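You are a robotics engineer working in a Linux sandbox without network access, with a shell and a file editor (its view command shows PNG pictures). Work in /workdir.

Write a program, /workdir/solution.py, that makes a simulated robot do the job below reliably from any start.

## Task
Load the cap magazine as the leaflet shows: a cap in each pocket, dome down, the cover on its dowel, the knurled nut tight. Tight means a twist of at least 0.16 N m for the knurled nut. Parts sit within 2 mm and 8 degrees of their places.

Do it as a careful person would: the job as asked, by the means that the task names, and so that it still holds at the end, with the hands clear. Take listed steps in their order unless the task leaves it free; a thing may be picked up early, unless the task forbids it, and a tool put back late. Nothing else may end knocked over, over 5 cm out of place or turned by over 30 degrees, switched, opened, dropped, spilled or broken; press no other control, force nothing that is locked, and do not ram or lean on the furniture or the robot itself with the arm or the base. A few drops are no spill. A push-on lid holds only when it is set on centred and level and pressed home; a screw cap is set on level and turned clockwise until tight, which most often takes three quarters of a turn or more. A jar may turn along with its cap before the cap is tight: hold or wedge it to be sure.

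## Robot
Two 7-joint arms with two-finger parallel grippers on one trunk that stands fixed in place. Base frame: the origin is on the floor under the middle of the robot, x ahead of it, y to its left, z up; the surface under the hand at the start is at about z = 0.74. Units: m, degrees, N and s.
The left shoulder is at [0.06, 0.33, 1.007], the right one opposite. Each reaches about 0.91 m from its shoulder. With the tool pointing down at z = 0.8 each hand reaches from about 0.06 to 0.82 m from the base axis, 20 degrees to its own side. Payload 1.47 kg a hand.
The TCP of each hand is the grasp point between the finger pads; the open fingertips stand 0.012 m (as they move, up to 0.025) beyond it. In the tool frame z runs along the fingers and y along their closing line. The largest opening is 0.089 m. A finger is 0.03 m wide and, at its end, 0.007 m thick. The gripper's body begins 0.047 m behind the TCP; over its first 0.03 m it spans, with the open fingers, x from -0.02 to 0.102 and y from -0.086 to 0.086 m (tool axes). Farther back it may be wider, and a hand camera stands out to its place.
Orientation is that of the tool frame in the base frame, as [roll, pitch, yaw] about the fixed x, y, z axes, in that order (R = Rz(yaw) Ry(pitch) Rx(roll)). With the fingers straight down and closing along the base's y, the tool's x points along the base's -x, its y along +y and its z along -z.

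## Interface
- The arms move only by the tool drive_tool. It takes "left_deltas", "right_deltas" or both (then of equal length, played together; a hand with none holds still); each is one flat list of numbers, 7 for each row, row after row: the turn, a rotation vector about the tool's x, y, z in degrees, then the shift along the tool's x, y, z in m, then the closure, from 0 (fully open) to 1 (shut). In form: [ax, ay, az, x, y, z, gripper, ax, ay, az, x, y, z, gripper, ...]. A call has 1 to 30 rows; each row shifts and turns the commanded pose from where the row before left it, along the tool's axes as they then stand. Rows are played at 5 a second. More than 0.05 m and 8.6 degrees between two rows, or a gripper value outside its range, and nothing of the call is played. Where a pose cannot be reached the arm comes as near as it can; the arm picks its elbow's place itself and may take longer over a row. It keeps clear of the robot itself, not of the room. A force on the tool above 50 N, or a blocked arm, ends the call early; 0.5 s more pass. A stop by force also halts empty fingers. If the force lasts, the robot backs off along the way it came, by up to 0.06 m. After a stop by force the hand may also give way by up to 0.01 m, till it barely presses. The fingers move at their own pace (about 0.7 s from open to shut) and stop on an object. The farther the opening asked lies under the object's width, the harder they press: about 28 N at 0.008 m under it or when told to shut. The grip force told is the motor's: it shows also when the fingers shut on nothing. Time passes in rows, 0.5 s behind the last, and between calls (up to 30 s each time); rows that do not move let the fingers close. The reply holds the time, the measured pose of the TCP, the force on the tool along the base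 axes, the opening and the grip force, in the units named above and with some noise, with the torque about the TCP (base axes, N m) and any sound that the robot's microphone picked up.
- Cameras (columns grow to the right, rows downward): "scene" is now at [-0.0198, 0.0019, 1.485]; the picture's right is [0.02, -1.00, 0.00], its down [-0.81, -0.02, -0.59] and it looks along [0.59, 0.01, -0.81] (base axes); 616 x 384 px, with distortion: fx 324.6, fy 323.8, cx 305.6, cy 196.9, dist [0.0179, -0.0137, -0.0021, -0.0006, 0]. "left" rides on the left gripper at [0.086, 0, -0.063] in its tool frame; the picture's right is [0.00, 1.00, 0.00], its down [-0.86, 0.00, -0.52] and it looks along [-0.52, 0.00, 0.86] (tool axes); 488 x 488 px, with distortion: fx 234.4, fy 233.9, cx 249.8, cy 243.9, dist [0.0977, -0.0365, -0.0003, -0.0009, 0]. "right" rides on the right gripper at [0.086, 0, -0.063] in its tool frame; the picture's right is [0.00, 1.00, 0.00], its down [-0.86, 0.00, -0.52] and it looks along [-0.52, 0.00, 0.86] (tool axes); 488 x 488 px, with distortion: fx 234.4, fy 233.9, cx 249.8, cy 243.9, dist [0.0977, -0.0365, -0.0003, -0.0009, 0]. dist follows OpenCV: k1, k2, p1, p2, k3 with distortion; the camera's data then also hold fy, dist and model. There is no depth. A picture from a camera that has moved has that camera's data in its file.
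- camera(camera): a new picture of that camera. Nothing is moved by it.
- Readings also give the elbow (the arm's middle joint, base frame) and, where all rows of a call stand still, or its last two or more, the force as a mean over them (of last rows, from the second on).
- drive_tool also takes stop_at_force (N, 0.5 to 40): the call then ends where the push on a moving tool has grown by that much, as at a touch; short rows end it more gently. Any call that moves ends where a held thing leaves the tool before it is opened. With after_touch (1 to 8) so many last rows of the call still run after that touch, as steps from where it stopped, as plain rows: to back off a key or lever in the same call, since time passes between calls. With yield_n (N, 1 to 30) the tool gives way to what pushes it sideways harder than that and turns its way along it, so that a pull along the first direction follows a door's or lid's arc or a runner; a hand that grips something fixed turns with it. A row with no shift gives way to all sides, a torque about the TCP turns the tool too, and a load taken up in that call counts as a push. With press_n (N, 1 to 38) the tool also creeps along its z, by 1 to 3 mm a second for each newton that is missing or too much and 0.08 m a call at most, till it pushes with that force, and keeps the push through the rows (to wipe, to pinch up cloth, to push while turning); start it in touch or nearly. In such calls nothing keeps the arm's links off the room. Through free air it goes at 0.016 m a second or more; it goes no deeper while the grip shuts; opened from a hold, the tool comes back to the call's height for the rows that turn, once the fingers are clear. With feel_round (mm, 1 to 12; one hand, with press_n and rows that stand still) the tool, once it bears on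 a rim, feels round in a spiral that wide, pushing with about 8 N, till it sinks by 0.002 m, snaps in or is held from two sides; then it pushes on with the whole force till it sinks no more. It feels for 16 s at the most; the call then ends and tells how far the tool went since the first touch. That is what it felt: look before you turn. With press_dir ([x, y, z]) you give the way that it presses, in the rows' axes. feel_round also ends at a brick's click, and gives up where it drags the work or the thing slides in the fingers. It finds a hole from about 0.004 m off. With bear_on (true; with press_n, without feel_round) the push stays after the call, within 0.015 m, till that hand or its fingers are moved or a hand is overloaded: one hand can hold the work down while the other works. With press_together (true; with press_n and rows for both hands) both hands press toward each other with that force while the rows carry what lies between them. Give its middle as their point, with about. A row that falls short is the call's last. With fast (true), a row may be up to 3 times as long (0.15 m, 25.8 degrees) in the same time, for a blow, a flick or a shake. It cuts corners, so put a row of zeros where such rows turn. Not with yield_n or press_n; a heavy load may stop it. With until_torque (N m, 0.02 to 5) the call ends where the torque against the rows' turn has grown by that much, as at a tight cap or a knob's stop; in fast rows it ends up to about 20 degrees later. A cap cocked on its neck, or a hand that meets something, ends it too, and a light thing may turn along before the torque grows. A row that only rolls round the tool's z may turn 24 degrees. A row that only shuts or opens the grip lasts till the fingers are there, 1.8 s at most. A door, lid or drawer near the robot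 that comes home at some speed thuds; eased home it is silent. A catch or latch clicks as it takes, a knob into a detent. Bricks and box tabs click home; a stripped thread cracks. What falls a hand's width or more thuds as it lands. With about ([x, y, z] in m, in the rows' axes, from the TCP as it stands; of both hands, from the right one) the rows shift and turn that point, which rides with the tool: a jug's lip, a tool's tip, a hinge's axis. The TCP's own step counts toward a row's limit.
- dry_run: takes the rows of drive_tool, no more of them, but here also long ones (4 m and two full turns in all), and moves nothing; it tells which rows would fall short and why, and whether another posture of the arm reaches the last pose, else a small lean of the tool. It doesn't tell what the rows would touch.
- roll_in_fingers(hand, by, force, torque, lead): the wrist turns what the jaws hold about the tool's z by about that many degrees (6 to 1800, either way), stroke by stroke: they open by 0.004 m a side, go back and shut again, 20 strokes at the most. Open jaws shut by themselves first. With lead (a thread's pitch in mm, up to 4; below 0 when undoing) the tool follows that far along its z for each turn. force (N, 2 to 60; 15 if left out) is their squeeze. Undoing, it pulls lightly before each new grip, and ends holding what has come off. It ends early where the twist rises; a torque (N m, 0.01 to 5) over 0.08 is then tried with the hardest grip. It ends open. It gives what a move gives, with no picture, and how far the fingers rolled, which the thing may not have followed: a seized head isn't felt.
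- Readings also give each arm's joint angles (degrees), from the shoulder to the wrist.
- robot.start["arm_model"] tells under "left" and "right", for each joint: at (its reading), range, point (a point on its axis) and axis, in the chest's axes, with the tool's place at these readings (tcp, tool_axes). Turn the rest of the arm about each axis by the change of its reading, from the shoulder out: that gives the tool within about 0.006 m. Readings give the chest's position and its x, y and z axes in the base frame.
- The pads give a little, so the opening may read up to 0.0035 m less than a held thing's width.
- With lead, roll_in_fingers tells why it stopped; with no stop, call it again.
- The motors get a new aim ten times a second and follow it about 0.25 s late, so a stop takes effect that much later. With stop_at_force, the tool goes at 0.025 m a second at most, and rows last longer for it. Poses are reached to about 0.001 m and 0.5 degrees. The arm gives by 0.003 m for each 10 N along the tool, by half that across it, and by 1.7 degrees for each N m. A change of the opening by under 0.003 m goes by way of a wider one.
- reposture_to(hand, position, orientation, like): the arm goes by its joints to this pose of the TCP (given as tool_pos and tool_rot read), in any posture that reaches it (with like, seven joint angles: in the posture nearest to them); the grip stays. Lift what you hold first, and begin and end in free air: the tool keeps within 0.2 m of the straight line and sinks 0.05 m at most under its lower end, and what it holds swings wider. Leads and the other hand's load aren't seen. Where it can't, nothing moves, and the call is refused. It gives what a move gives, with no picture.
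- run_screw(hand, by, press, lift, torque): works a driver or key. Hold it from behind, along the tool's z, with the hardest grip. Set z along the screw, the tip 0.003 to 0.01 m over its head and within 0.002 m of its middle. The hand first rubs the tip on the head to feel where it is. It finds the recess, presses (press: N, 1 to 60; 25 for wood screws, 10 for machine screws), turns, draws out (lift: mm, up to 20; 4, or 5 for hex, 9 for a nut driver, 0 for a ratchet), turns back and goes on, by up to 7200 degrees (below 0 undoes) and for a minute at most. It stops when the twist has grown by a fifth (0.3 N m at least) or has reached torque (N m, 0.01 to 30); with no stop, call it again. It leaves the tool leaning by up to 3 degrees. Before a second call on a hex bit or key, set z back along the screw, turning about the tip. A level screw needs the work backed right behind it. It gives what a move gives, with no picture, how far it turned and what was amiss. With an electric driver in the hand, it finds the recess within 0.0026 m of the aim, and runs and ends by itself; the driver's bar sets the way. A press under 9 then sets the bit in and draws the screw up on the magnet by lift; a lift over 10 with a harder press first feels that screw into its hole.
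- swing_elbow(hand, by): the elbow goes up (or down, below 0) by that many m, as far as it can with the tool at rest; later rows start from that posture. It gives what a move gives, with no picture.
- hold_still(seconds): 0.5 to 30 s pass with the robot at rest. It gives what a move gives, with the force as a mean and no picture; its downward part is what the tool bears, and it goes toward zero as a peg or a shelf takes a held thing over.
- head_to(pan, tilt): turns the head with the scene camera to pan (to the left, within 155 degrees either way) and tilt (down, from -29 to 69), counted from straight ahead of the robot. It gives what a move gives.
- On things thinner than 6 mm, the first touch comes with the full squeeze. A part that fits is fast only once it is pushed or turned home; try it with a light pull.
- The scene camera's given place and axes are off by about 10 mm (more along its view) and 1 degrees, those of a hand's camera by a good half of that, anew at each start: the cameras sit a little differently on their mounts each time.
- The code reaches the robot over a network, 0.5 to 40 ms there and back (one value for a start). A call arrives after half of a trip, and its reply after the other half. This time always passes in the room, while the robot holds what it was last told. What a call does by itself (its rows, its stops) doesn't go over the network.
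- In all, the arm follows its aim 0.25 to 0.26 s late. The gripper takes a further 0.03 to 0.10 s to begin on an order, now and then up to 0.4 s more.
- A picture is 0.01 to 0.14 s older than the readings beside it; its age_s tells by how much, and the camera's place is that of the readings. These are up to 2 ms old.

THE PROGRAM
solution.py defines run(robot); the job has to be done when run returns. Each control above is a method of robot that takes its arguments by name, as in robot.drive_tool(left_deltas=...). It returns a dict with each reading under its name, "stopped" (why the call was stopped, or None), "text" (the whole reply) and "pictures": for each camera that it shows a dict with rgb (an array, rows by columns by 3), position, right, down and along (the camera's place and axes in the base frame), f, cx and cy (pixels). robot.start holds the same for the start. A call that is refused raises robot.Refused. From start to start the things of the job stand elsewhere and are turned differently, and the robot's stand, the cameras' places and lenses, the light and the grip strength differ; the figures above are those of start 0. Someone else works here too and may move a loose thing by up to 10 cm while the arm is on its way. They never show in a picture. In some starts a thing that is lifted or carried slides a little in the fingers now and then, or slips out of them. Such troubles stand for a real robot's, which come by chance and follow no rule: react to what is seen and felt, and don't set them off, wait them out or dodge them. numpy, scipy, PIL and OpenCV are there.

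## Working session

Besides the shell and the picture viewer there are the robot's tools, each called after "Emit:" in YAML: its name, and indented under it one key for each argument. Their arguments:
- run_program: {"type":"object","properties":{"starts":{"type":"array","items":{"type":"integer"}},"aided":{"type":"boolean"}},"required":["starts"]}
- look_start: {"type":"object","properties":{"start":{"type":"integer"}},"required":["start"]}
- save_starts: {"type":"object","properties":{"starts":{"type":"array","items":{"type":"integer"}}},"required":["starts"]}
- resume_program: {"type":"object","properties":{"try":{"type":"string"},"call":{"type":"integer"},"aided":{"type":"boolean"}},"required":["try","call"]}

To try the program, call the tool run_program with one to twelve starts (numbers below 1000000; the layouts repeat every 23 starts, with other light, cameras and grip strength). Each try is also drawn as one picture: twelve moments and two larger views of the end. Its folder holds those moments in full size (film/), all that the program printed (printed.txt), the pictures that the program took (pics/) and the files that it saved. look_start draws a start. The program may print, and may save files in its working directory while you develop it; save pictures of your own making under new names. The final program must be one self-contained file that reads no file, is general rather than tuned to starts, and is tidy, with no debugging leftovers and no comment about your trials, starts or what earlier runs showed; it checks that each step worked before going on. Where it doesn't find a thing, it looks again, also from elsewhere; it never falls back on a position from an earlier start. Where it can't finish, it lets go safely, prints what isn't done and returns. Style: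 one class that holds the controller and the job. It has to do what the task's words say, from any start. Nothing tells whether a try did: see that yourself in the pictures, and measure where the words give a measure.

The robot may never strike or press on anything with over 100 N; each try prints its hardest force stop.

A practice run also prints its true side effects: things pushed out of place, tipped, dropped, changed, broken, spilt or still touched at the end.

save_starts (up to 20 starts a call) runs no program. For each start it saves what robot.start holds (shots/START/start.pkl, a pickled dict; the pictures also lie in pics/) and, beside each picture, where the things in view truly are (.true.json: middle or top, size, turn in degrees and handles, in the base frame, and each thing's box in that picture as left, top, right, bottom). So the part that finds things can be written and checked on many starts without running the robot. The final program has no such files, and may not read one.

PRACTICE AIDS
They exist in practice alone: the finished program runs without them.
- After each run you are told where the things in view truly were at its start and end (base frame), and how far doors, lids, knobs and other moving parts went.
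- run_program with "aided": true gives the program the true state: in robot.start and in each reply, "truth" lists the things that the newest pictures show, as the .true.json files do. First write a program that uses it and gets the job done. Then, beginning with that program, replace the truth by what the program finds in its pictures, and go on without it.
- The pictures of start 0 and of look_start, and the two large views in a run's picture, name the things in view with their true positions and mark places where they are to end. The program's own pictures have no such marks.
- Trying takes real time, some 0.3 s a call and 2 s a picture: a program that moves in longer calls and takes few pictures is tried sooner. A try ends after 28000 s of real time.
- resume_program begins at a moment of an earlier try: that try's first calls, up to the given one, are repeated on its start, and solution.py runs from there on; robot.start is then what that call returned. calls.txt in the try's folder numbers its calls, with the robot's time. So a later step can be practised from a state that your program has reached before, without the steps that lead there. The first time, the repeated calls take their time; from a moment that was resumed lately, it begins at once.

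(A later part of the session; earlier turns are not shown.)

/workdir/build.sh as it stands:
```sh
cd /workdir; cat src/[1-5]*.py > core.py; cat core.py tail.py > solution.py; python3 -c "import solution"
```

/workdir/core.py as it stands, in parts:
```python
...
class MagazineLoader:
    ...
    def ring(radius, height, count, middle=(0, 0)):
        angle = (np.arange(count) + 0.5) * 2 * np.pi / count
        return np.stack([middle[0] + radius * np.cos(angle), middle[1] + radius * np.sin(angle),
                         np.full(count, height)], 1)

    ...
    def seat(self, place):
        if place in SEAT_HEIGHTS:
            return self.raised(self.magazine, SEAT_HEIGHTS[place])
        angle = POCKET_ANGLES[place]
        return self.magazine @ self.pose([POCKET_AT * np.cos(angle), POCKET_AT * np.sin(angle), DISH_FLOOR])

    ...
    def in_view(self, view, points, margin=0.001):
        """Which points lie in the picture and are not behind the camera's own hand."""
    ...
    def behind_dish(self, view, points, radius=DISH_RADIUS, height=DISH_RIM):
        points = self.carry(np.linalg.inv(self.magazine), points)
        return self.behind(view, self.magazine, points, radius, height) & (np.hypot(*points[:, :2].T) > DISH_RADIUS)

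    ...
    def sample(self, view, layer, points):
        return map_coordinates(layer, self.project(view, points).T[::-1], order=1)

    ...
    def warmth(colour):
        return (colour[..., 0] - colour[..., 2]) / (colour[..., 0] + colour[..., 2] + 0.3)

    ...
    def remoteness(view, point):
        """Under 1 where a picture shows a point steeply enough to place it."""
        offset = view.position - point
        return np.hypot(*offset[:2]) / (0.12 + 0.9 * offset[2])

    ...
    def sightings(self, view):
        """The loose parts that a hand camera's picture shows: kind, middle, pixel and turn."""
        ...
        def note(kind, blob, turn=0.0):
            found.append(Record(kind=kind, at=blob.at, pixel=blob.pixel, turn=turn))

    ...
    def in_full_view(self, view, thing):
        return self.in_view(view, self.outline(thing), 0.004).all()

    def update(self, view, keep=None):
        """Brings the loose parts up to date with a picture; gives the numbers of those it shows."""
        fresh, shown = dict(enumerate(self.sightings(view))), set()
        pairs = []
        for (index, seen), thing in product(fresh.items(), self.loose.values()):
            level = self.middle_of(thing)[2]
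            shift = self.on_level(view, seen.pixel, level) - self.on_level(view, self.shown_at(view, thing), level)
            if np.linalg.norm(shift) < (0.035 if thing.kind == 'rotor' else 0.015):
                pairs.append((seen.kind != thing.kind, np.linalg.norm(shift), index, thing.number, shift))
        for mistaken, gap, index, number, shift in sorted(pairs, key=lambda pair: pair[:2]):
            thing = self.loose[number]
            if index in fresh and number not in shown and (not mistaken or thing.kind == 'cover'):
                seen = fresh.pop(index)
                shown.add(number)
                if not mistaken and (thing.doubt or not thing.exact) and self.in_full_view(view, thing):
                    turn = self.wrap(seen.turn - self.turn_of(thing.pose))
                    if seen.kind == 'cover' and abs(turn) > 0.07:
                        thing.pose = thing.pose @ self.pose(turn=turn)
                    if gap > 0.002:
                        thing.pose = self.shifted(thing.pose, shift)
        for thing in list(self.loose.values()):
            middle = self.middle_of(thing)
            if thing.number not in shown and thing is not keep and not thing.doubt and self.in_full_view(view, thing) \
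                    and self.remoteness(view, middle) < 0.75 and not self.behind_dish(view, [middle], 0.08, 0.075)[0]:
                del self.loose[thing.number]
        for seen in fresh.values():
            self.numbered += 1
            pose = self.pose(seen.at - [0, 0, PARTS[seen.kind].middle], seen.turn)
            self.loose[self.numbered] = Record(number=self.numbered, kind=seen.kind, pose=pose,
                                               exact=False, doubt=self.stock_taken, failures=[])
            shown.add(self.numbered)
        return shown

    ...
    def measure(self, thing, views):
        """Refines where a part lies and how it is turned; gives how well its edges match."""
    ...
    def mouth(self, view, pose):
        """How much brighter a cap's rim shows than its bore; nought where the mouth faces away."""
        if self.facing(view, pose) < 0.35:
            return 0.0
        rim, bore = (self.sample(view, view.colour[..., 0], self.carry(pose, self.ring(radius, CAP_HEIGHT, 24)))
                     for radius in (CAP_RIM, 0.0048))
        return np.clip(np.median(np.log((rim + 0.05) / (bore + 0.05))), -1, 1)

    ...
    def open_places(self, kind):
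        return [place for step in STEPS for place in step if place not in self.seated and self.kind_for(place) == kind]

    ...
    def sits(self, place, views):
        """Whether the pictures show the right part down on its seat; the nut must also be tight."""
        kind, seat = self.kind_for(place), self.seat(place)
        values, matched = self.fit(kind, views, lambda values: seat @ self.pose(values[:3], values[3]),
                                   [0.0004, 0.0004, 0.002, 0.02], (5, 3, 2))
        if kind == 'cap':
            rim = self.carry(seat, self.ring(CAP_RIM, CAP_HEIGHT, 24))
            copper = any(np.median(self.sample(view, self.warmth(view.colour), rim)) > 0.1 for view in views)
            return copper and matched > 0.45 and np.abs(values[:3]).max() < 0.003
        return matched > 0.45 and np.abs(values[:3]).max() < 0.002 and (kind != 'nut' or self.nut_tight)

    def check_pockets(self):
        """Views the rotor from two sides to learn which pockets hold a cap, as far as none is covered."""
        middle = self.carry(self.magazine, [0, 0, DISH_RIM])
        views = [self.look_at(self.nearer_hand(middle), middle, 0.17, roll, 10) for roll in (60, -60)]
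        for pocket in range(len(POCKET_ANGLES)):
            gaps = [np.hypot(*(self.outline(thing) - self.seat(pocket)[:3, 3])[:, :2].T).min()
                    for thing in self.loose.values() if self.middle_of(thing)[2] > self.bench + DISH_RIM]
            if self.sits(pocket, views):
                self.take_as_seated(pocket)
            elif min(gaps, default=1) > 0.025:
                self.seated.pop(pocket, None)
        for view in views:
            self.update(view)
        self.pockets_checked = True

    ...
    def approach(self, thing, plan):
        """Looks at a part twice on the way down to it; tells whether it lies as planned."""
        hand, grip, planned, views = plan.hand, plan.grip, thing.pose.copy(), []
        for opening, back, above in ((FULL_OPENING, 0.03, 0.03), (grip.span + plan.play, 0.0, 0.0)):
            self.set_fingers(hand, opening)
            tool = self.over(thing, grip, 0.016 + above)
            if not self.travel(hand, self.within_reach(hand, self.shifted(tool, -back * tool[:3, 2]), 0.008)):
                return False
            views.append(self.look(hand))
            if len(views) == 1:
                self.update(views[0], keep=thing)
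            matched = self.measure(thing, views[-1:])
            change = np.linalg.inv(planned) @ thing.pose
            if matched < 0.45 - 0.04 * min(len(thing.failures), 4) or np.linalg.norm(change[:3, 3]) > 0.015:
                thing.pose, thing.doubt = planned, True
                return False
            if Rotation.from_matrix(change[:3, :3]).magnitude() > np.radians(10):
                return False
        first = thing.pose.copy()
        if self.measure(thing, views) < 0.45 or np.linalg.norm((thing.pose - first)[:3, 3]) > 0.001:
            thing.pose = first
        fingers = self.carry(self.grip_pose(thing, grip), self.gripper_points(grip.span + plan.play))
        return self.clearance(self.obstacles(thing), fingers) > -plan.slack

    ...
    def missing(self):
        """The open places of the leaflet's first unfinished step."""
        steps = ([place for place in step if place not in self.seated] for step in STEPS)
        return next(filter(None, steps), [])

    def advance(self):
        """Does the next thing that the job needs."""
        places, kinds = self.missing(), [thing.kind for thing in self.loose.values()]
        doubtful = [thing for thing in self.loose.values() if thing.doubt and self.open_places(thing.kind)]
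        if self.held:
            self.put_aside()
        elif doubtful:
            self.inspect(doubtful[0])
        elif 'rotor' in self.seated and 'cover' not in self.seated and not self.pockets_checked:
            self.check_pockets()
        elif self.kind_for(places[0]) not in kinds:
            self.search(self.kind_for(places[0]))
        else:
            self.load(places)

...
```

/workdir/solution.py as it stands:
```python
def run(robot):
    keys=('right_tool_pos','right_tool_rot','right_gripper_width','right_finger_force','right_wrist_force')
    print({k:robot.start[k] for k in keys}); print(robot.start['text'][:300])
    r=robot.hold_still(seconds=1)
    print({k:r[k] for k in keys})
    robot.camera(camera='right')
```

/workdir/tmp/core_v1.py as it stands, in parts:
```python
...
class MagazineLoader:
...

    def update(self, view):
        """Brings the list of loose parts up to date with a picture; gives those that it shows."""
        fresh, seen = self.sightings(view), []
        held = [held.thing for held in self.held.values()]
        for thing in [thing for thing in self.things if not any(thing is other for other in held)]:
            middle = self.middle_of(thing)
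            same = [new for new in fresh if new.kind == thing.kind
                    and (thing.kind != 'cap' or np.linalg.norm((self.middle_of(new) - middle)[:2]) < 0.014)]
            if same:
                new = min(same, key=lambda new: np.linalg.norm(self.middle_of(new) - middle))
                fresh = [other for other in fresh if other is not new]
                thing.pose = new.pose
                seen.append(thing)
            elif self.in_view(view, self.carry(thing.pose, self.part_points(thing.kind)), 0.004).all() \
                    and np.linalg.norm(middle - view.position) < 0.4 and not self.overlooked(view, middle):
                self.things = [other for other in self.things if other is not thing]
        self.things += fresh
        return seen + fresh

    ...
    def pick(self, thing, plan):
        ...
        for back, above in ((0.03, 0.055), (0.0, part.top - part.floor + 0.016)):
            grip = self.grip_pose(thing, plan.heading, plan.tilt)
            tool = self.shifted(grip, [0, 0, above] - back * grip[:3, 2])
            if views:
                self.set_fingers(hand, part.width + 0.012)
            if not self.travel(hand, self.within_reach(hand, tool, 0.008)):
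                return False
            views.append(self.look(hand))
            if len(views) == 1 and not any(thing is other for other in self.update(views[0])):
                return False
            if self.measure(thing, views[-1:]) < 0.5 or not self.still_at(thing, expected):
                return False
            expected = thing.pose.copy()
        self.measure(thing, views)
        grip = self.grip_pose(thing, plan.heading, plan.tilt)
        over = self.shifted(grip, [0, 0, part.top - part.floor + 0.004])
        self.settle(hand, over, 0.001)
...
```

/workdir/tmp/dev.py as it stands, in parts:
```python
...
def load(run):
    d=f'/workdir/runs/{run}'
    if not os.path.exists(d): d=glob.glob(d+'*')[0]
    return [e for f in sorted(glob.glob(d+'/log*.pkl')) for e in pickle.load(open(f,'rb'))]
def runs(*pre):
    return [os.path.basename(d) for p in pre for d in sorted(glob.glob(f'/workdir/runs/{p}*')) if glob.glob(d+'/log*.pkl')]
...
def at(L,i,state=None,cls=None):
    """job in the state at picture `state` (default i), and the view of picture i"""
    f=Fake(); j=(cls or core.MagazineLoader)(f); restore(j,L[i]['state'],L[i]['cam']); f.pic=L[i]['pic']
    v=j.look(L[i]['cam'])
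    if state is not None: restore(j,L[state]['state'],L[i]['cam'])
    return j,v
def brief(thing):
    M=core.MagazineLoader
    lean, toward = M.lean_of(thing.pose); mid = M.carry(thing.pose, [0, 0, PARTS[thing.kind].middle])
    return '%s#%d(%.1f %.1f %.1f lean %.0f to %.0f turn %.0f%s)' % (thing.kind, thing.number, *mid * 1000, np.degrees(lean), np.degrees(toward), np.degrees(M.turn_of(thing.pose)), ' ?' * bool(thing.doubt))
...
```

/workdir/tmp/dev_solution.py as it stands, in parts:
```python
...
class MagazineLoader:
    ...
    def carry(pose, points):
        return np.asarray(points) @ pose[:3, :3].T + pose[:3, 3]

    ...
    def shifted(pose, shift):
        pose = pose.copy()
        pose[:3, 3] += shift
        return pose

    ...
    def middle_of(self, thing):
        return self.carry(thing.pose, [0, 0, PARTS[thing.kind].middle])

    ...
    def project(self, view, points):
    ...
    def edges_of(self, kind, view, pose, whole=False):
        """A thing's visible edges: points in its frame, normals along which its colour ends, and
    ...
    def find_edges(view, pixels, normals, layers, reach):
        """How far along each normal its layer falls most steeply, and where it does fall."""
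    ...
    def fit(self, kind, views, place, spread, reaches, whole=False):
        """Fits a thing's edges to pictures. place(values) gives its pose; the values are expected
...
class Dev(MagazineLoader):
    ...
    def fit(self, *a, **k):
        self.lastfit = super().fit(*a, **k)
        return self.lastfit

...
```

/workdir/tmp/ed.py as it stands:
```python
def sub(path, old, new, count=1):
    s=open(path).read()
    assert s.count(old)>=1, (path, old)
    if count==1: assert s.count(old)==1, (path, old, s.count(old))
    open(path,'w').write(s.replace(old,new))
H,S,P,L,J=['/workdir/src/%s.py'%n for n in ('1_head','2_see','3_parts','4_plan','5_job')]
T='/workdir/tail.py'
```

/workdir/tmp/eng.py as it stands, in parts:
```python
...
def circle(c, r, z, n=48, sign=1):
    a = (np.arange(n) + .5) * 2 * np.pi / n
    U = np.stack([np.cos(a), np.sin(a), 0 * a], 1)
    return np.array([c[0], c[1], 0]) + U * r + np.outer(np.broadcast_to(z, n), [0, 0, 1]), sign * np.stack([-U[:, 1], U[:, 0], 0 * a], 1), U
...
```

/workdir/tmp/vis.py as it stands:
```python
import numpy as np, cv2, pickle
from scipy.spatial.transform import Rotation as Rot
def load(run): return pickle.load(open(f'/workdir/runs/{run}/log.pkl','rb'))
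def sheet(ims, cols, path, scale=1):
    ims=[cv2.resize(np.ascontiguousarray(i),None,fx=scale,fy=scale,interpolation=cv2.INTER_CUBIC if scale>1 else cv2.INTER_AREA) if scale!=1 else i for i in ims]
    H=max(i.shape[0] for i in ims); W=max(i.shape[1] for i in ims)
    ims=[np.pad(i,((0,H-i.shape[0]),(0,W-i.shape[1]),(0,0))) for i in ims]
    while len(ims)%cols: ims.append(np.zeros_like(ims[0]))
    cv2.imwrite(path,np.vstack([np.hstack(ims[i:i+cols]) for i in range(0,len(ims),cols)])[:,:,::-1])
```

View /workdir/tmp/o.png

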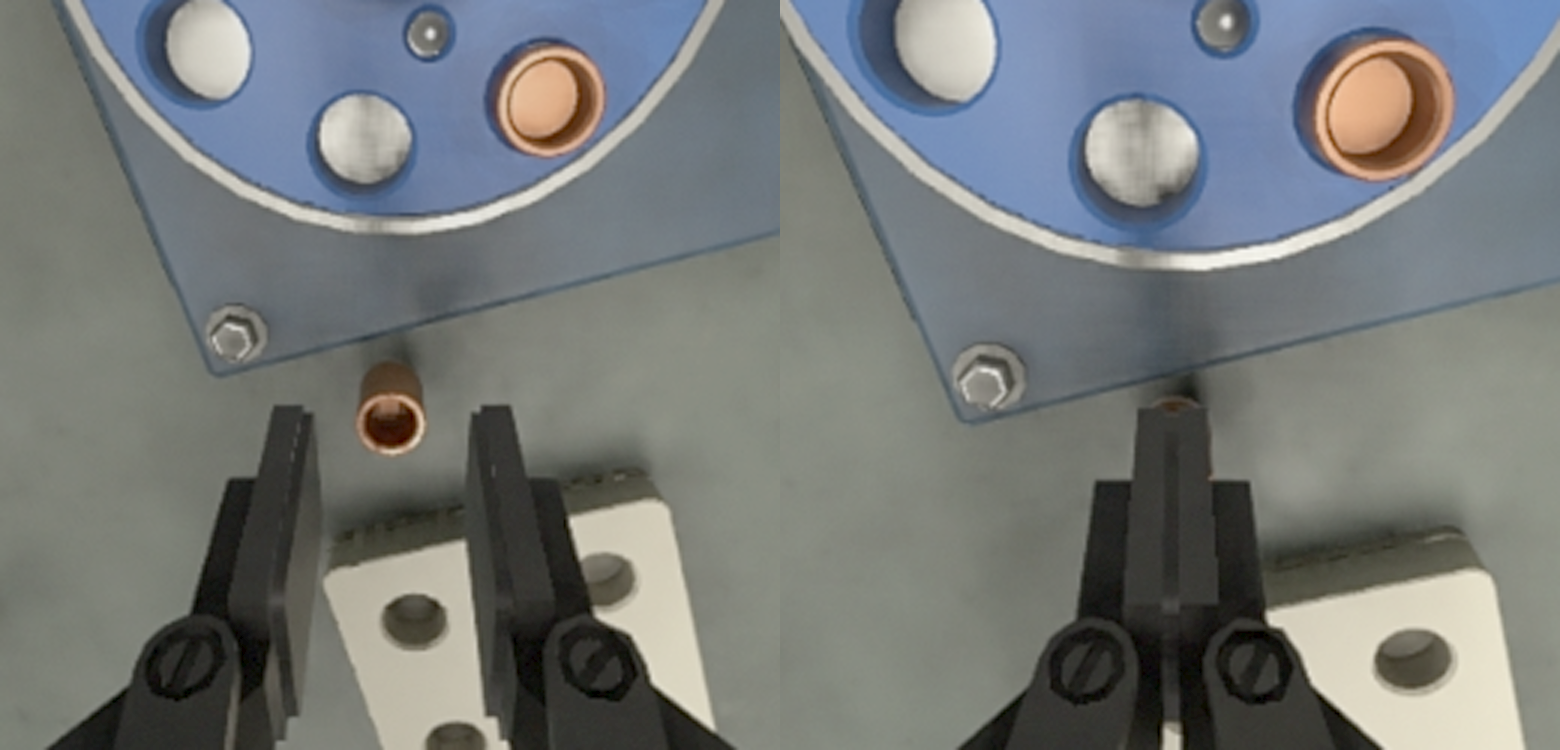

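```bash
cd /workdir/tmp; cp dev_solution.py ../solution.py; cat > m1.py <<'EOF'
from dev import *
run=sys.argv[1]; L=load(run); ims=[]
for i in map(int,sys.argv[2:]):
    j,v=at(L,i,i+1)
    c=j.carry(v.tool,[0,0,0.04])
    t=min([*j.loose.values(),*j.seated.values()],key=lambda t:np.hypot(*(j.middle_of(t)-c)[:2]))
    pose=t.pose
    vals,m=j.fit(t.kind,[v],lambda x:j.shifted(pose,x),[.005,.005,.0002],(7,4,2.5,2)); pose=j.shifted(pose,vals)
    p,n,l=j.edges_of(t.kind,v,pose); uv=j.project(v,j.carry(pose,p)); off,found=j.find_edges(v,uv,n,l,2)
    print(i,L[i]['cam'],brief(t),round(m,2),'rim',found[:32].sum(),np.median(off[:32]).round(2),'bore',found[32:].sum(),np.round(off[32:][found[32:]],1))
    cx,cy=uv.mean(0).astype(int); k=8
    im=cv2.resize(v.rgb[cy-24:cy+24,cx-24:cx+24],None,fx=k,fy=k,interpolation=cv2.INTER_CUBIC)
    w=cv2.resize(np.clip(v.layers[0][cy-24:cy+24,cx-24:cx+24]*120+30,0,255).astype(np.uint8),None,fx=k,fy=k,interpolation=cv2.INTER_CUBIC); w=np.dstack([w]*3)
    for u,nn,o,f in zip(uv,n,off,found):
        q=(u-[cx-24,cy-24]+.5)*k-.5; cv2.circle(w,tuple(q.round().astype(int)),2,(0,255,0) if f and abs(o)<1 else (255,0,0),-1)
    ims.append(np.vstack([im,w]))
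cv2.imwrite('o.png',np.hstack(ims)[...,::-1])
EOF
python m1.py 021_start202 39 46 47 68 75
```

```text
39 left cap#2(625.2 201.5 752.1 lean 0 to 0 turn 0) 0.52 rim 32 0.29 bore 24 [1.1 1.2 1.7 1.4 1.6 1.7 2.  2.1 1.9 1.9 1.9 1.9 1.9 1.7 1.7 1.7 1.8 1.5 1.1 1.1 0.7 0.5 0.5 1. ]
46 left cap#4(675.1 63.2 752.1 lean 0 to 0 turn 0) 0.52 rim 29 0.32 bore 6 [2.2 2.2 2.2 1.6 1.5 0.7]
47 left cap#4(674.8 63.0 752.2 lean 0 to 0 turn 0) 0.54 rim 31 0.46 bore 9 [ 0.1  0.4  0.3  0.6  0.9  0.   0.2  0.2 -0.1]
68 left cap#7(547.7 -49.9 752.1 lean 0 to 0 turn -1) 0.54 rim 32 0.45 bore 24 [1.8 1.9 1.9 2.1 2.2 2.2 2.1 2.2 2.  1.8 1.5 1.3 1.1 0.7 0.6 0.5 0.5 0.7 0.8 0.7 0.5 0.7 1.  1.4]Traceback (most recent call last):
  File "/workdir/tmp/m1.py", line 10, in <module>
    print(i,L[i]['cam'],brief(t),round(m,2),'rim',found[:32].sum(),np.median(off[:32]).round(2),'bore',found[32:].sum(),np.round(off[32:][found[32:]],1))
                        ~~~~~^^^
  File "/workdir/tmp/dev.py", line 43, in brief
    return '%s#%d(%.1f %.1f %.1f lean %.0f to %.0f turn %.0f%s)' % (thing.kind, thing.number, *mid * 1000, np.degrees(lean), np.degrees(toward), np.degrees(M.turn_of(thing.pose)), ' ?' * bool(thing.doubt))
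                                                                                                                                                                                                ^^^^^^^^^^^
AttributeError: 'types.SimpleNamespace' object has no attribute 'doubt'
```

View /workdir/tmp/o.png

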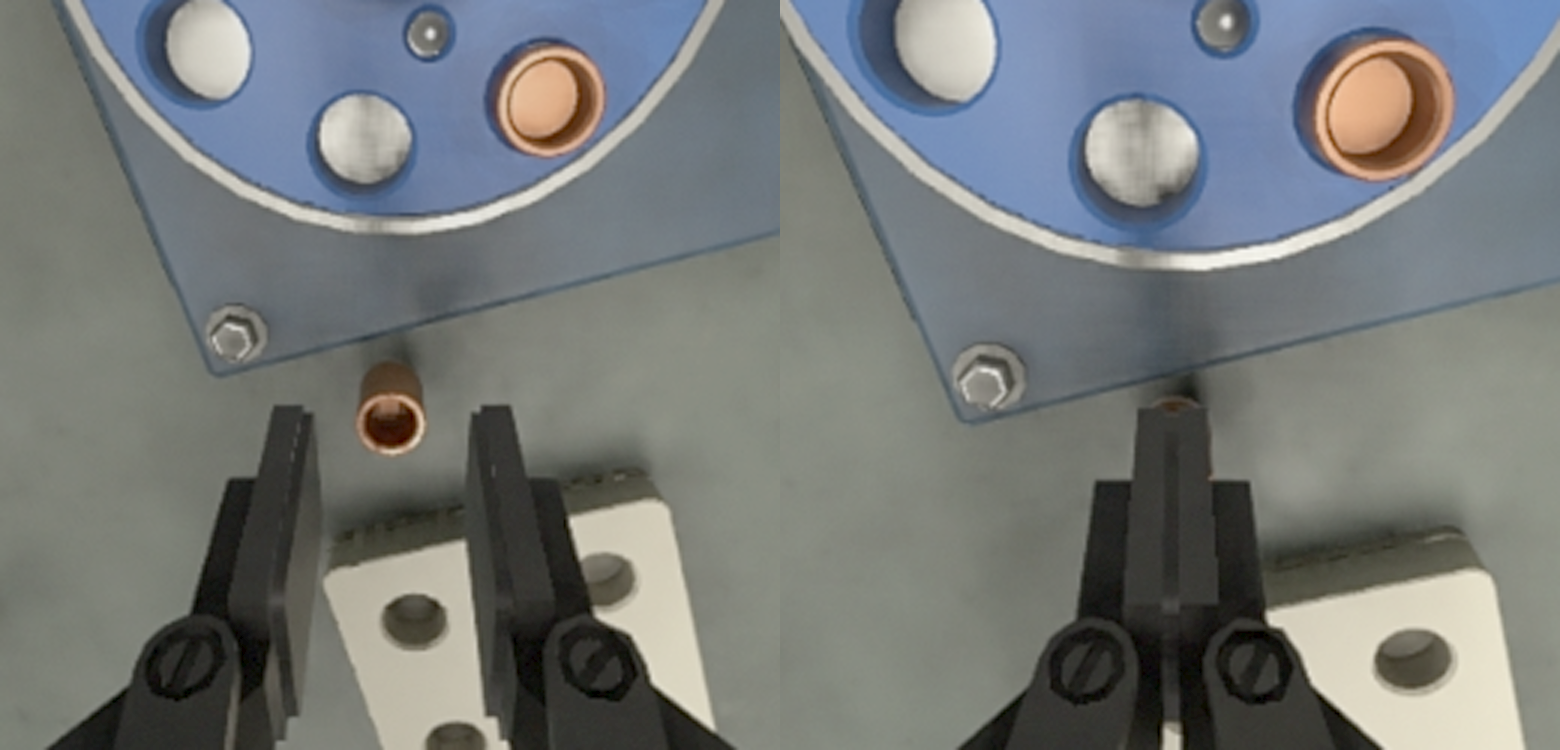

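```bash
cd /workdir/runs; for r in 020* 021*; do python - $r <<'EOF'
import sys,re
r=sys.argv[1]
try: t=open(r+'/notes.txt').read()
except: sys.exit()
plus=[float(m) for m in re.findall(r':\+\S* z\S+ m([\d.]+)',t)]; minus=[float(m) for m in re.findall(r':-\S* z\S+ m([\d.]+)',t)]
sits=[float(m) for m in re.findall(r' sits \d .*\] ([\d.]+)',t)]
oth={k:[float(m) for m in re.findall(r' sits %s .*\] ([\d.]+)'%k,t)] for k in('rotor','cover','nut')}
cal=re.findall(r'calib \w+ .*\[(.*?)\] ([\d.]+)',t)
print(r,'pockets+ min',min(plus,default=None),'- max',max(minus,default=None),'sits min',min(sits,default=None),oth,[(c[0].split()[2],c[1]) for c in cal])
EOF
done
```

```text
020_start0 pockets+ min 0.63 - max 0.55 sits min 0.73 {'rotor': [0.89], 'cover': [0.81], 'nut': []} [('-2.722', '0.99'), ('-6.091', '0.98')]
020_start12 pockets+ min 0.59 - max 0.57 sits min 0.66 {'rotor': [0.93], 'cover': [0.7], 'nut': [0.96]} [('1.499', '0.88'), ('3.159', '0.93')]
020_start14 pockets+ min 0.76 - max 0.57 sits min 0.73 {'rotor': [0.9], 'cover': [], 'nut': []} [('-9.535', '0.96'), ('-6.938', '0.97')]
020_start4 pockets+ min 0.67 - max 0.57 sits min 0.64 {'rotor': [0.93], 'cover': [0.82], 'nut': [1.0]} [('-1.669', '0.91'), ('7.57', '0.89')]
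020_start6 pockets+ min 0.75 - max 0.57 sits min 0.84 {'rotor': [0.87], 'cover': [0.85], 'nut': [0.98]} [('14.49', '0.97'), ('2.366', '0.98')]
020_start9 pockets+ min 0.6 - max 0.57 sits min 0.61 {'rotor': [0.88], 'cover': [0.89], 'nut': [1.0]} [('-10.309', '0.95'), ('0.404', '0.99')]
021_start101 pockets+ min 0.84 - max None sits min 0.73 {'rotor': [0.85], 'cover': [0.8], 'nut': [1.0]} [('3.118', '0.98'), ('-3.827', '0.99')]
021_start17 pockets+ min 0.61 - max None sits min 0.62 {'rotor': [0.93], 'cover': [0.92], 'nut': [0.96]} [('-7.403', '0.96'), ('-4.632', '0.94')]
021_start18 pockets+ min 0.78 - max 0.57 sits min 0.64 {'rotor': [0.95], 'cover': [0.91], 'nut': [0.98]} [('-6.213', '0.98'), ('0.912', '0.99')]
021_start19 pockets+ min 0.61 - max None sits min 0.68 {'rotor': [0.92], 'cover': [0.85], 'nut': [1.0]} [('3.02', '0.98'), ('-9.026', '0.99')]
021_start20 pockets+ min 0.73 - max None sits min 0.82 {'rotor': [0.89], 'cover': [0.73], 'nut': [0.93]} [('-1.344', '0.96'), ('-12.591', '0.98')]
021_start202 pockets+ min 0.46 - max 0.31 sits min 0.57 {'rotor': [0.88], 'cover': [0.81], 'nut': [0.93]} [('-22.543', '0.91'), ('-3.745', '0.92')]
021_start21 pockets+ min None - max None sits min 0.71 {'rotor': [0.92], 'cover': [], 'nut': []} [('-11.342', '0.99'), ('-0.519', '0.97')]
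021_start22 pockets+ min 0.62 - max 0.53 sits min 0.84 {'rotor': [0.91], 'cover': [0.91], 'nut': [0.98]} [('2.789', '0.98'), ('-3.165', '0.98')]
021_start303 pockets+ min 0.48 - max None sits min 0.52 {'rotor': [0.92], 'cover': [0.9], 'nut': [1.0]} [('-13.522', '0.92'), ('-6.089', '0.91')]
021_start404 pockets+ min 0.71 - max None sits min 0.61 {'rotor': [0.94], 'cover': [0.9], 'nut': [1.0]} [('-3.652', '0.95'), ('0.691', '0.97')]
```

```bash
cd /workdir/tmp; cat > m2.py <<'EOF'
from dev import *
run=sys.argv[1]; L=load(run); idx=[i for i,e in enumerate(L) if 'check_pockets' in e['stack']][-2:]
rows=[]
for i in idx:
    j,v=at(L,i); ims=[]
    for pk in range(8):
        pose=j.seat(pk)
        p,n,l=j.edges_of('cap',v,pose); uv=j.project(v,j.carry(pose,p)); off,found=j.find_edges(v,uv,n,l,2)
        print(i,pk,len(p),'rim',found[:32].sum(),np.percentile(off[:32][found[:32]],[10,50,90]).round(1) if found[:32].any() else None,'bore',found[32:].sum(),np.percentile(off[32:][found[32:]],[10,50,90]).round(1) if found[32:].any() else None,'mouth %.2f'%j.mouth(v,pose))
        cx,cy=j.project(v,j.carry(pose,[0,0,.023]))[0].astype(int); k=6
        im=cv2.resize(v.rgb[cy-20:cy+20,cx-20:cx+20],None,fx=k,fy=k,interpolation=cv2.INTER_CUBIC)
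        w=cv2.resize(np.clip(v.layers[0][cy-20:cy+20,cx-20:cx+20]*80+110,0,255).astype(np.uint8),None,fx=k,fy=k,interpolation=cv2.INTER_CUBIC); w=np.dstack([w]*3)
        for u,nn,o,f in zip(uv,n,off,found):
            q=(u-[cx-20,cy-20]+.5)*k-.5; cv2.circle(w,tuple(q.round().astype(int)),1,(0,255,0) if f and abs(o)<1 else (255,0,0),-1)
        ims.append(np.vstack([im,w]))
    rows.append(np.hstack(ims))
cv2.imwrite('o.png',np.vstack(rows)[...,::-1])
EOF
grep pockets ../runs/021_start202/notes.txt; python m2.py 021_start202
```

```text
239 68 368.4 pockets 0:+ z-0.1 m0.46 | 1:+ z-0.4 m0.58 | 2:- z-1.2 m0.11 | 3:- z1.8 m0.12 | 4:- z-5.8 m0.31 | 5:- z-1.5 m0.27 | 6:+ z0.1 m0.63 | 7:+ z0.0 m0.48
337 86 481.7 pockets 0:+ z0.4 m0.49 | 1:+ z-0.0 m0.62 | 2:+ z-0.1 m0.57 | 3:+ z0.5 m0.58 | 4:+ z0.4 m0.57 | 5:+ z0.6 m0.59 | 6:+ z0.4 m0.61 | 7:+ z0.1 m0.49
84 0 56 rim 32 [-0.1  0.4  1.3] bore 2 [0.4 0.4 0.5] mouth -0.12
84 1 56 rim 32 [-0.3  0.3  1.3] bore 10 [0.5 0.9 1.1] mouth 0.14
84 2 56 rim 32 [-0.8  0.   1.1] bore 14 [0.6 1.6 2.1] mouth 0.63
84 3 56 rim 32 [-0.4  0.   1.5] bore 23 [0.1 1.2 1.9] mouth 0.94
84 4 56 rim 32 [-0.1  0.4  1.1] bore 24 [0.7 1.2 1.5] mouth 0.93
84 5 56 rim 32 [-0.1  0.4  0.8] bore 24 [1.  1.3 1.6] mouth 0.88
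84 6 56 rim 32 [-0.1  0.3  0.9] bore 19 [0.6 1.2 1.4] mouth 1.00
84 7 56 rim 26 [-0.4  0.3  1.2] bore 4 [1.  1.1 1.1] mouth 0.08
85 0 56 rim 31 [-0.3  0.4  0.7] bore 6 [1.2 1.3 1.7] mouth 0.40
85 1 56 rim 30 [-0.1  0.4  0.8] bore 17 [1.  1.4 1.7] mouth 0.51
85 2 56 rim 29 [-0.6  0.5  0.9] bore 16 [1.1 1.4 1.8] mouth 0.44
85 3 56 rim 30 [-1.5  0.3  1.7] bore 17 [0.8 1.2 1.9] mouth 0.44
85 4 56 rim 30 [-1.2  0.2  1.6] bore 7 [1.  1.7 2. ] mouth 0.28
85 5 56 rim 32 [-0.4  0.4  1.3] bore 1 [-0.5 -0.5 -0.5] mouth -0.24
85 6 56 rim 32 [-0.4  0.6  1.1] bore 2 [-0.3 -0.2 -0.1] mouth -0.13
85 7 56 rim 31 [-0.6  0.2  0.7] bore 7 [1.  1.1 1.2] mouth 0.11
```

View /workdir/tmp/o.png

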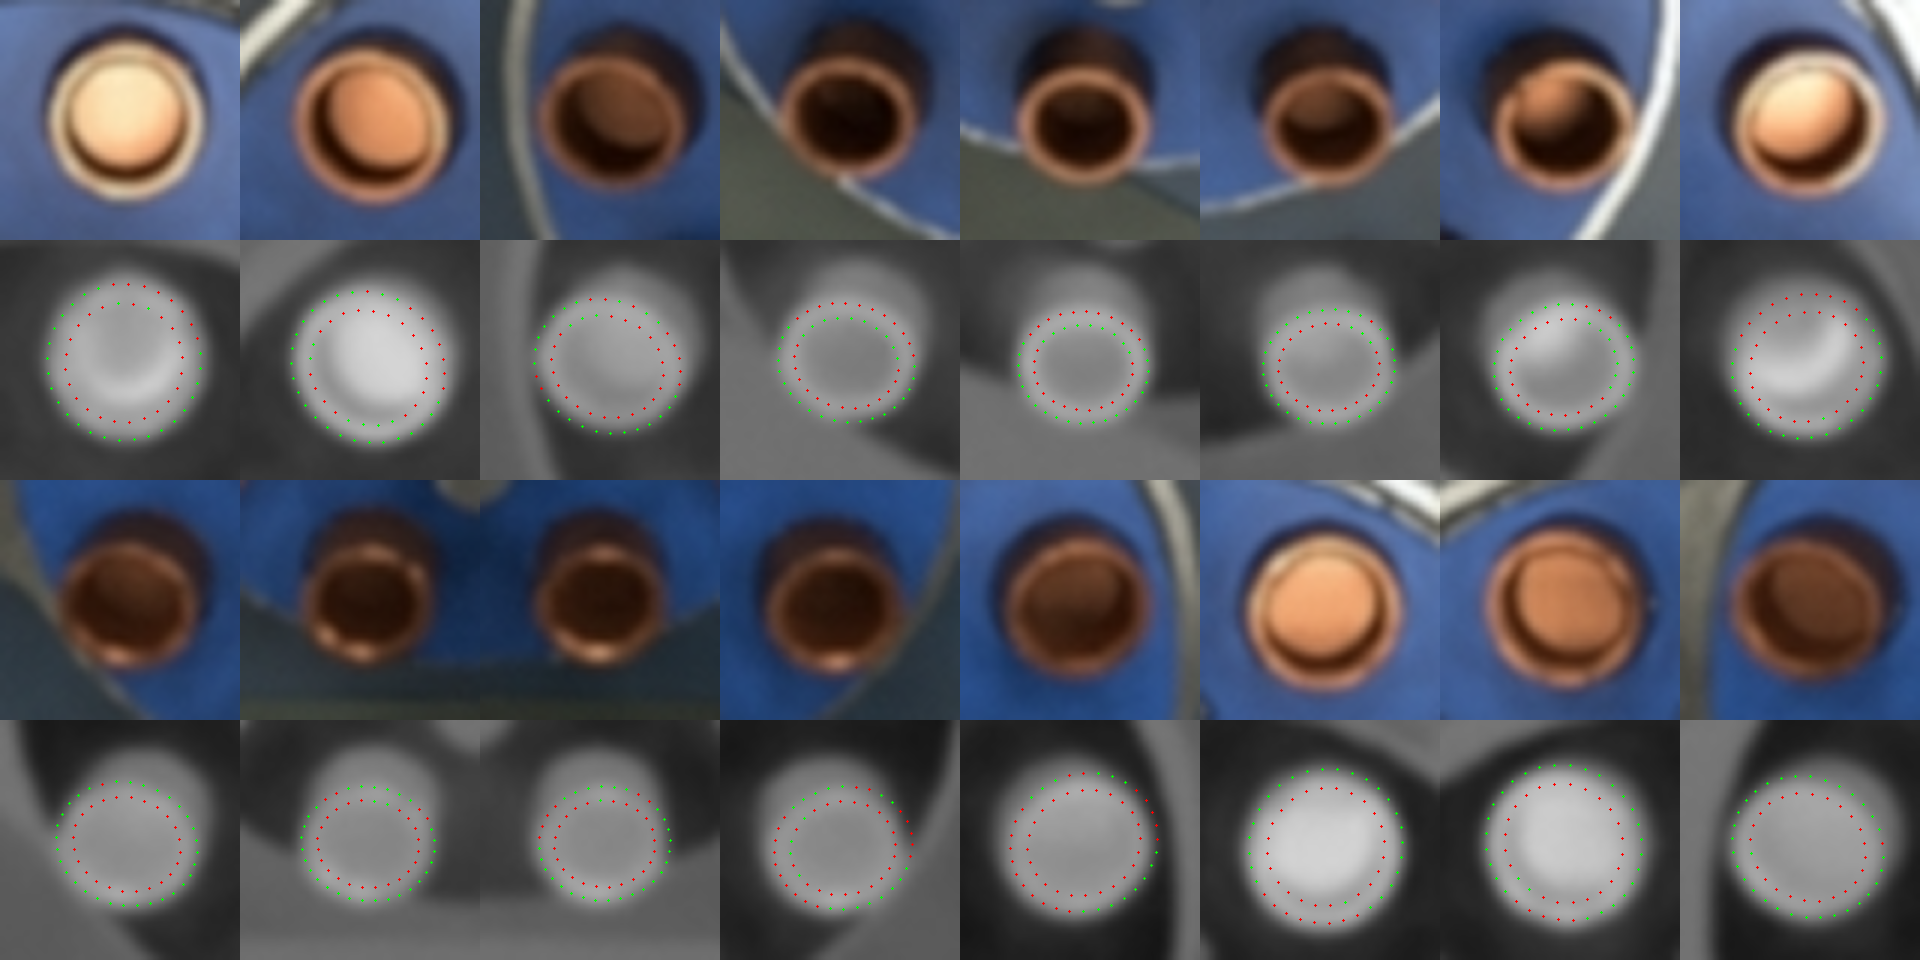

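```bash
cd /workdir/tmp; cat > m3.py <<'EOF'
from dev import *
from multiprocessing import Pool
def one(run):
    L=load(run); out=[]
    groups=[]; i=0
    while i<len(L):
        st=L[i]['stack']; n=2 if 'check_pockets' in st else 3 if 'inspect' in st else 0
        if n and i+n<=len(L): groups.append(list(range(i,i+n))); i+=n
        else: i+=1
    for g in groups:
        views=[at(L,i)[1] for i in g]; j,_=at(L,g[-1])
        if 'rotor' not in j.seated or 'cover' in j.seated: continue
        for pk in range(8):
            seat=j.seat(pk)
            if not all(j.in_view(v,j.carry(seat,j.ring(.008,.023,12))).all() for v in views): continue
            rim=j.carry(seat,j.ring(core.CAP_RIM,core.CAP_HEIGHT,24))
            cop=[np.median(j.sample(v,j.warmth(v.colour),rim)) for v in views]
            if max(cop)<0.1: continue
            vals,m=j.fit('cap',views,lambda x:seat@j.pose(x[:3],x[3]),[0.0004,0.0004,0.002,0.02],(5,3,2))
            out.append((run,g[0],len(g),pk,pk in j.seated,round(m,2),round(np.abs(vals[:3]).max()*1000,1),np.round(cop,2).tolist()))
    return out
with Pool(2) as p: R=[r for o in p.imap(one,runs(*sys.argv[1:])) for r in o]
print(len(R))
for r in R:
    if not r[4] or r[5]<0.52: print(r)
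EOF
python m3.py 018 019 02
```

```text
363
('018_start0', 60, 3, 3, False, np.float64(0.35), np.float64(8.2), [0.3100000023841858, 0.2800000011920929, 0.27000001072883606])
('018_start0', 67, 3, 0, False, np.float64(0.79), np.float64(0.5), [0.25, 0.27000001072883606, 0.25])
('018_start1', 50, 3, 3, False, np.float64(0.26), np.float64(6.6), [0.3199999928474426, 0.20000000298023224, 0.3199999928474426])
('018_start10', 35, 3, 4, False, np.float64(0.18), np.float64(4.1), [0.17000000178813934, -0.05999999865889549, -0.23999999463558197])
('018_start10', 42, 3, 0, False, np.float64(0.59), np.float64(0.9), [0.20999999344348907, 0.23999999463558197, 0.23000000417232513])
('018_start10', 53, 3, 3, False, np.float64(0.26), np.float64(4.4), [0.14000000059604645, -0.1599999964237213, -0.14000000059604645])
('018_start15', 35, 3, 0, False, np.float64(0.33), np.float64(5.8), [0.2199999988079071, 0.2800000011920929, 0.28999999165534973])
('019_start0', 40, 3, 6, False, np.float64(0.32), np.float64(9.5), [0.03999999910593033, 0.20000000298023224, 0.029999999329447746])
('019_start12', 73, 3, 0, False, np.float64(0.29), np.float64(8.0), [0.28999999165534973, 0.07999999821186066, 0.28999999165534973])
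('019_start14', 47, 3, 0, False, np.float64(0.32), np.float64(6.9), [0.33000001311302185, 0.05000000074505806, 0.3400000035762787])
('019_start4', 68, 3, 1, False, np.float64(0.21), np.float64(2.5), [0.3100000023841858, 0.33000001311302185, 0.23999999463558197])
('019_start9', 47, 3, 0, False, np.float64(0.66), np.float64(1.0), [0.23000000417232513, 0.25999999046325684, 0.15000000596046448])
('019_start9', 50, 2, 0, False, np.float64(0.68), np.float64(0.4), [0.25, 0.25999999046325684])
('019_start9', 60, 3, 3, False, np.float64(0.26), np.float64(3.0), [0.1899999976158142, 0.019999999552965164, 0.27000001072883606])
('020_start0', 44, 2, 1, True, np.float64(0.3), np.float64(2.5), [0.10000000149011612, 0.1899999976158142])
('020_start0', 46, 3, 1, False, np.float64(0.3), np.float64(6.9), [0.09000000357627869, 0.14000000059604645, 0.10000000149011612])
('020_start0', 51, 3, 1, False, np.float64(0.26), np.float64(1.9), [0.11999999731779099, 0.14000000059604645, 0.07999999821186066])
('020_start0', 54, 2, 1, False, np.float64(0.3), np.float64(2.6), [0.09000000357627869, 0.18000000715255737])
('020_start0', 68, 3, 1, False, np.float64(0.81), np.float64(0.5), [0.27000001072883606, 0.27000001072883606, 0.17000000178813934])
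('020_start12', 85, 3, 0, False, np.float64(0.73), np.float64(0.4), [0.2199999988079071, 0.23000000417232513, 0.27000001072883606])
('021_start202', 66, 2, 0, True, np.float64(0.46), np.float64(0.5), [0.15000000596046448, 0.23000000417232513])
('021_start202', 66, 2, 7, True, np.float64(0.48), np.float64(0.2), [0.12999999523162842, 0.20999999344348907])
('021_start202', 84, 2, 0, True, np.float64(0.49), np.float64(0.4), [0.14000000059604645, 0.25])
('021_start202', 84, 2, 7, True, np.float64(0.49), np.float64(0.2), [0.12999999523162842, 0.25999999046325684])
('021_start303', 59, 2, 0, True, np.float64(0.49), np.float64(0.1), [0.20999999344348907, 0.25999999046325684])
('021_start303', 59, 2, 4, True, np.float64(0.48), np.float64(0.8), [0.20000000298023224, 0.23999999463558197])
```

```bash
cd /workdir/runs; cat 019*/notes.txt 02*/notes.txt | grep " sits [0-9] " | sed 's/.*\[//; s/\].*//' | awk '{m=0; for(i=1;i<=3;i++){a=$i<0?-$i:$i; if(a>m)m=a}; print m}' | sort -n | tail -5 | tr '\n' ' '; cd ../tmp; python - <<'EOF'
from ed import *
sub(P,"return copper and matched > 0.45 and np.abs(values[:3]).max() < 0.003","return copper and matched > 0.36 and np.abs(values[:3]).max() < 0.0027")
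EOF
sh ../build.sh; awk 'length>120' ../core.py; python - <<'EOF'
# offline: stock-taking on the logged survey pictures against the truth
from dev import *
import json
for run in runs('021'):
    s=int(run.split('start')[1])%23
    T=json.load(open(glob.glob(f'/workdir/shots/{s}/pics/*scene*.true.json')[0]))['things']
    L=load(run); views=[at(L,i,23)[1] for i in (9,10,11,20,21,22)]; j,_=at(L,23); j.loose={}; j.stock_taken=False
    for view in views:
        for thing in map(j.loose.get,j.update(view)):
            if thing.kind=='rotor' and j.in_full_view(view,thing): j.measure(thing,[view])
    err=[]
    for t in T:
        kind=t['name'].split()[-1]; c=[np.hypot(*(x.pose[:2,3]-t['centre'][:2])) for x in j.loose.values() if x.kind==kind]
        err.append((kind[:3],round(1000*min(c,default=9))))
    print(run,len(j.loose),[e for e in err if e[1]>(12 if e[0]=='cov' else 3)])
EOF
```

```text
1.25 1.359 1.45 1.553 1.899 021_start101 11 []
021_start17 11 []
021_start18 11 []
021_start19 11 []
021_start20 11 []
021_start202 10 [('cap', 102), ('cap', 4)]
021_start21 11 []
021_start22 11 []
021_start303 11 []
021_start404 11 []
```

```bash
cd /workdir/tmp; cat > c9.py <<'EOF'
from dev import *
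ims=[]
for run,i,p in (('021_start202',11,(.397,-.193)),('021_start17',27,(.751,.033)),('021_start22',27,(.763,-.024)),('021_start202',23,(.57,.24)),('021_start202',24,(.518,.256)),('021_start202',39,(.675,.063))):
    L=load(run); j,v=at(L,i,max(i,23)); cx,cy=j.project(v,[*p,.752])[0].astype(int)
    c=cv2.GaussianBlur(v.colour,(0,0),0.7); w=j.warmth(c); gold=c[...,1]-c[...,2]>0.52*(c[...,0]-c[...,2])
    box=np.s_[max(cy-30,0):cy+30,max(cx-30,0):cx+30]
    print(run,i,v.rgb[cy,cx],c[cy,cx],w[cy,cx],[(s.kind,s.at.round(3)) for s in j.sightings(v) if np.hypot(*(s.at[:2]-p))<.03])
    m=np.dstack([(w>.15)&~gold,(w>.2)&gold,c[...,0]-c[...,2]>.5]).astype(np.uint8)*255
    ims.append(np.vstack([cv2.resize(x[box],(300,300),interpolation=cv2.INTER_NEAREST) for x in (v.rgb,m)]))
cv2.imwrite('o.png',np.hstack(ims)[...,::-1])
EOF
python c9.py
```

```text
021_start202 11 [227 212 171] [2.782 2.437 2.229] 0.104024224 []
021_start17 27 [46 27  0] [0.674 0.435 0.066] 0.5840942 []
021_start22 27 [65 59 55] [0.742 0.605 0.531] 0.1342461 []
021_start202 23 [28 28 26] [0.299 0.286 0.29 ] 0.010367532 []
021_start202 24 [58 44 14] [0.689 0.518 0.19 ] 0.42289427 []
021_start202 39 [119  90  69] [1.324 0.971 0.833] 0.19999756 [('cap', array([0.676, 0.066, 0.752])), ('cap', array([0.671, 0.055, 0.752]))]
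```

View /workdir/tmp/o.png

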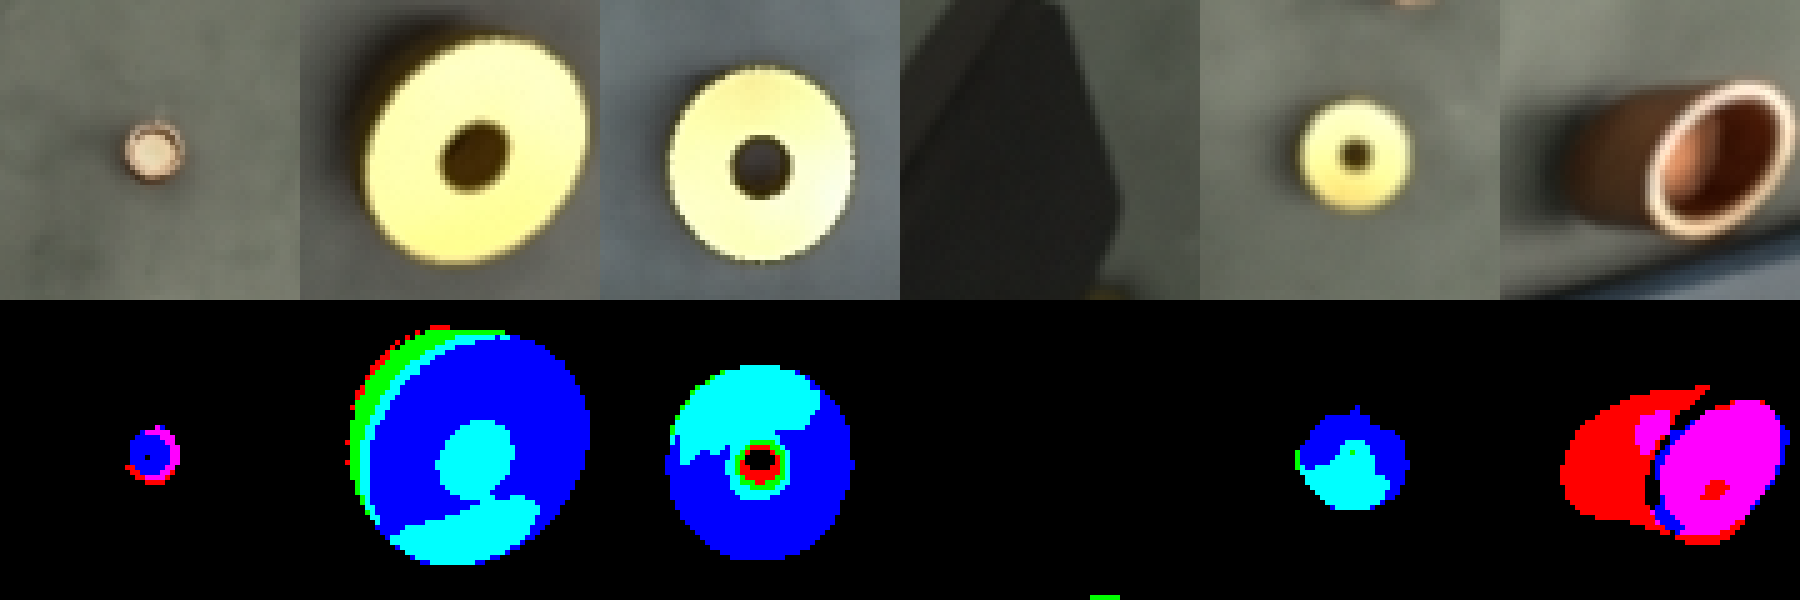

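```bash
cd /workdir/tmp; cat > e54.py <<'EOF'
from ed import *
sub(P,"def update(self, view, keep=None):","def update(self, view):")
sub(P,'''        for thing in list(self.loose.values()):
            middle = self.middle_of(thing)
            if thing.number not in shown and thing is not keep and not thing.doubt and self.in_full_view(view, thing) \\
                    and self.remoteness(view, middle) < 0.75 and not self.behind_dish(view, [middle], 0.08, 0.075)[0]:
                del self.loose[thing.number]
''','''        for thing in self.loose.values():
            middle = self.middle_of(thing)
            if thing.number not in shown and not thing.exact and self.in_full_view(view, thing) \\
                    and self.remoteness(view, middle) < 0.75 and not self.behind_dish(view, [middle], 0.08, 0.075)[0]:
                thing.doubt = True
''')
sub(J,"self.update(views[0], keep=thing)","self.update(views[0])")
sub(J,'''        places, kinds = self.missing(), [thing.kind for thing in self.loose.values()]
        doubtful = [thing for thing in self.loose.values() if thing.doubt and self.open_places(thing.kind)]
''','''        self.loose = {number: thing for number, thing in self.loose.items() if self.open_places(thing.kind)}
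        places, kinds = self.missing(), [thing.kind for thing in self.loose.values()]
        doubtful = [thing for thing in self.loose.values() if thing.doubt]
''')
sub(T,'''    def update(self, view, keep=None):
        before = dict(self.loose)
        shown = super().update(view, keep)
        if self.stock_taken and set(before) != set(self.loose):
            self.note('update new', [brief(t) for n, t in self.loose.items() if n not in before], 'gone', [brief(t) for n, t in before.items() if n not in self.loose])
''','''    def update(self, view):
        before = {n: t.doubt for n, t in self.loose.items()}
        shown = super().update(view)
        new, missed = [brief(t) for n, t in self.loose.items() if n not in before and self.stock_taken], [brief(t) for n, t in self.loose.items() if t.doubt and before.get(n) is False]
        if new or missed: self.note('update new', new, 'missed', missed)
''')
EOF
python e54.py; sh ../build.sh; awk 'length>120' ../core.py; grep -n "def search" -A10 ../core.py; python - <<'EOF'
from dev import *
import json
for run in runs('018','019','02'):
    s=int(run.split('start')[1])%23
    T=json.load(open(glob.glob(f'/workdir/shots/{s}/pics/*scene*.true.json')[0]))['things']
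    L=load(run); views=[at(L,i,23)[1] for i in (9,10,11,20,21,22)]; j,_=at(L,23); j.loose={}; j.stock_taken=False
    for view in views:
        for thing in map(j.loose.get,j.update(view)):
            if thing.kind=='rotor' and j.in_full_view(view,thing): j.measure(thing,[view])
    err=[]
    for t in T:
        kind=t['name'].split()[-1]; c=[np.hypot(*(x.pose[:2,3]-t['centre'][:2])) for x in j.loose.values() if x.kind==kind]
        err.append((kind[:3],round(1000*min(c,default=9))))
    bad=[e for e in err if e[1]>(12 if e[0]=='cov' else 4)]; d=[brief(t) for t in j.loose.values() if t.doubt]
    if bad or d or len(j.loose)!=11: print(run,len(j.loose),bad,d)
EOF
```

```text
1028:    def search(self, kind):
1029-        """Looks over the bench till a part of that kind is known: as at first, then from elsewhere."""
1030-        others = ((0.14, 0.06), (0.12, 0.33), (-0.08, 0.45), (-0.17, 0.05))
1031-        for arguments, hand in product(((), (others, 0.27)), HANDS):
1032-            for view in self.survey(hand, *arguments):
1033-                self.update(view)
1034-            if any(thing.kind == kind for thing in self.loose.values()):
1035-                return
1036-        raise RuntimeError('no %s was found' % kind)
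1037-
1038-    # ------------------------------------------------------------------ planning grips
021_start202 11 [] ['cap#16(568.2 240.0 752.0 lean 0 to 0 turn 0 ?)', 'nut#22(519.0 256.1 750.0 lean 0 to 0 turn 0 ?)', 'cap#23(394.6 -191.6 752.0 lean 0 to 0 turn 0 ?)']
```

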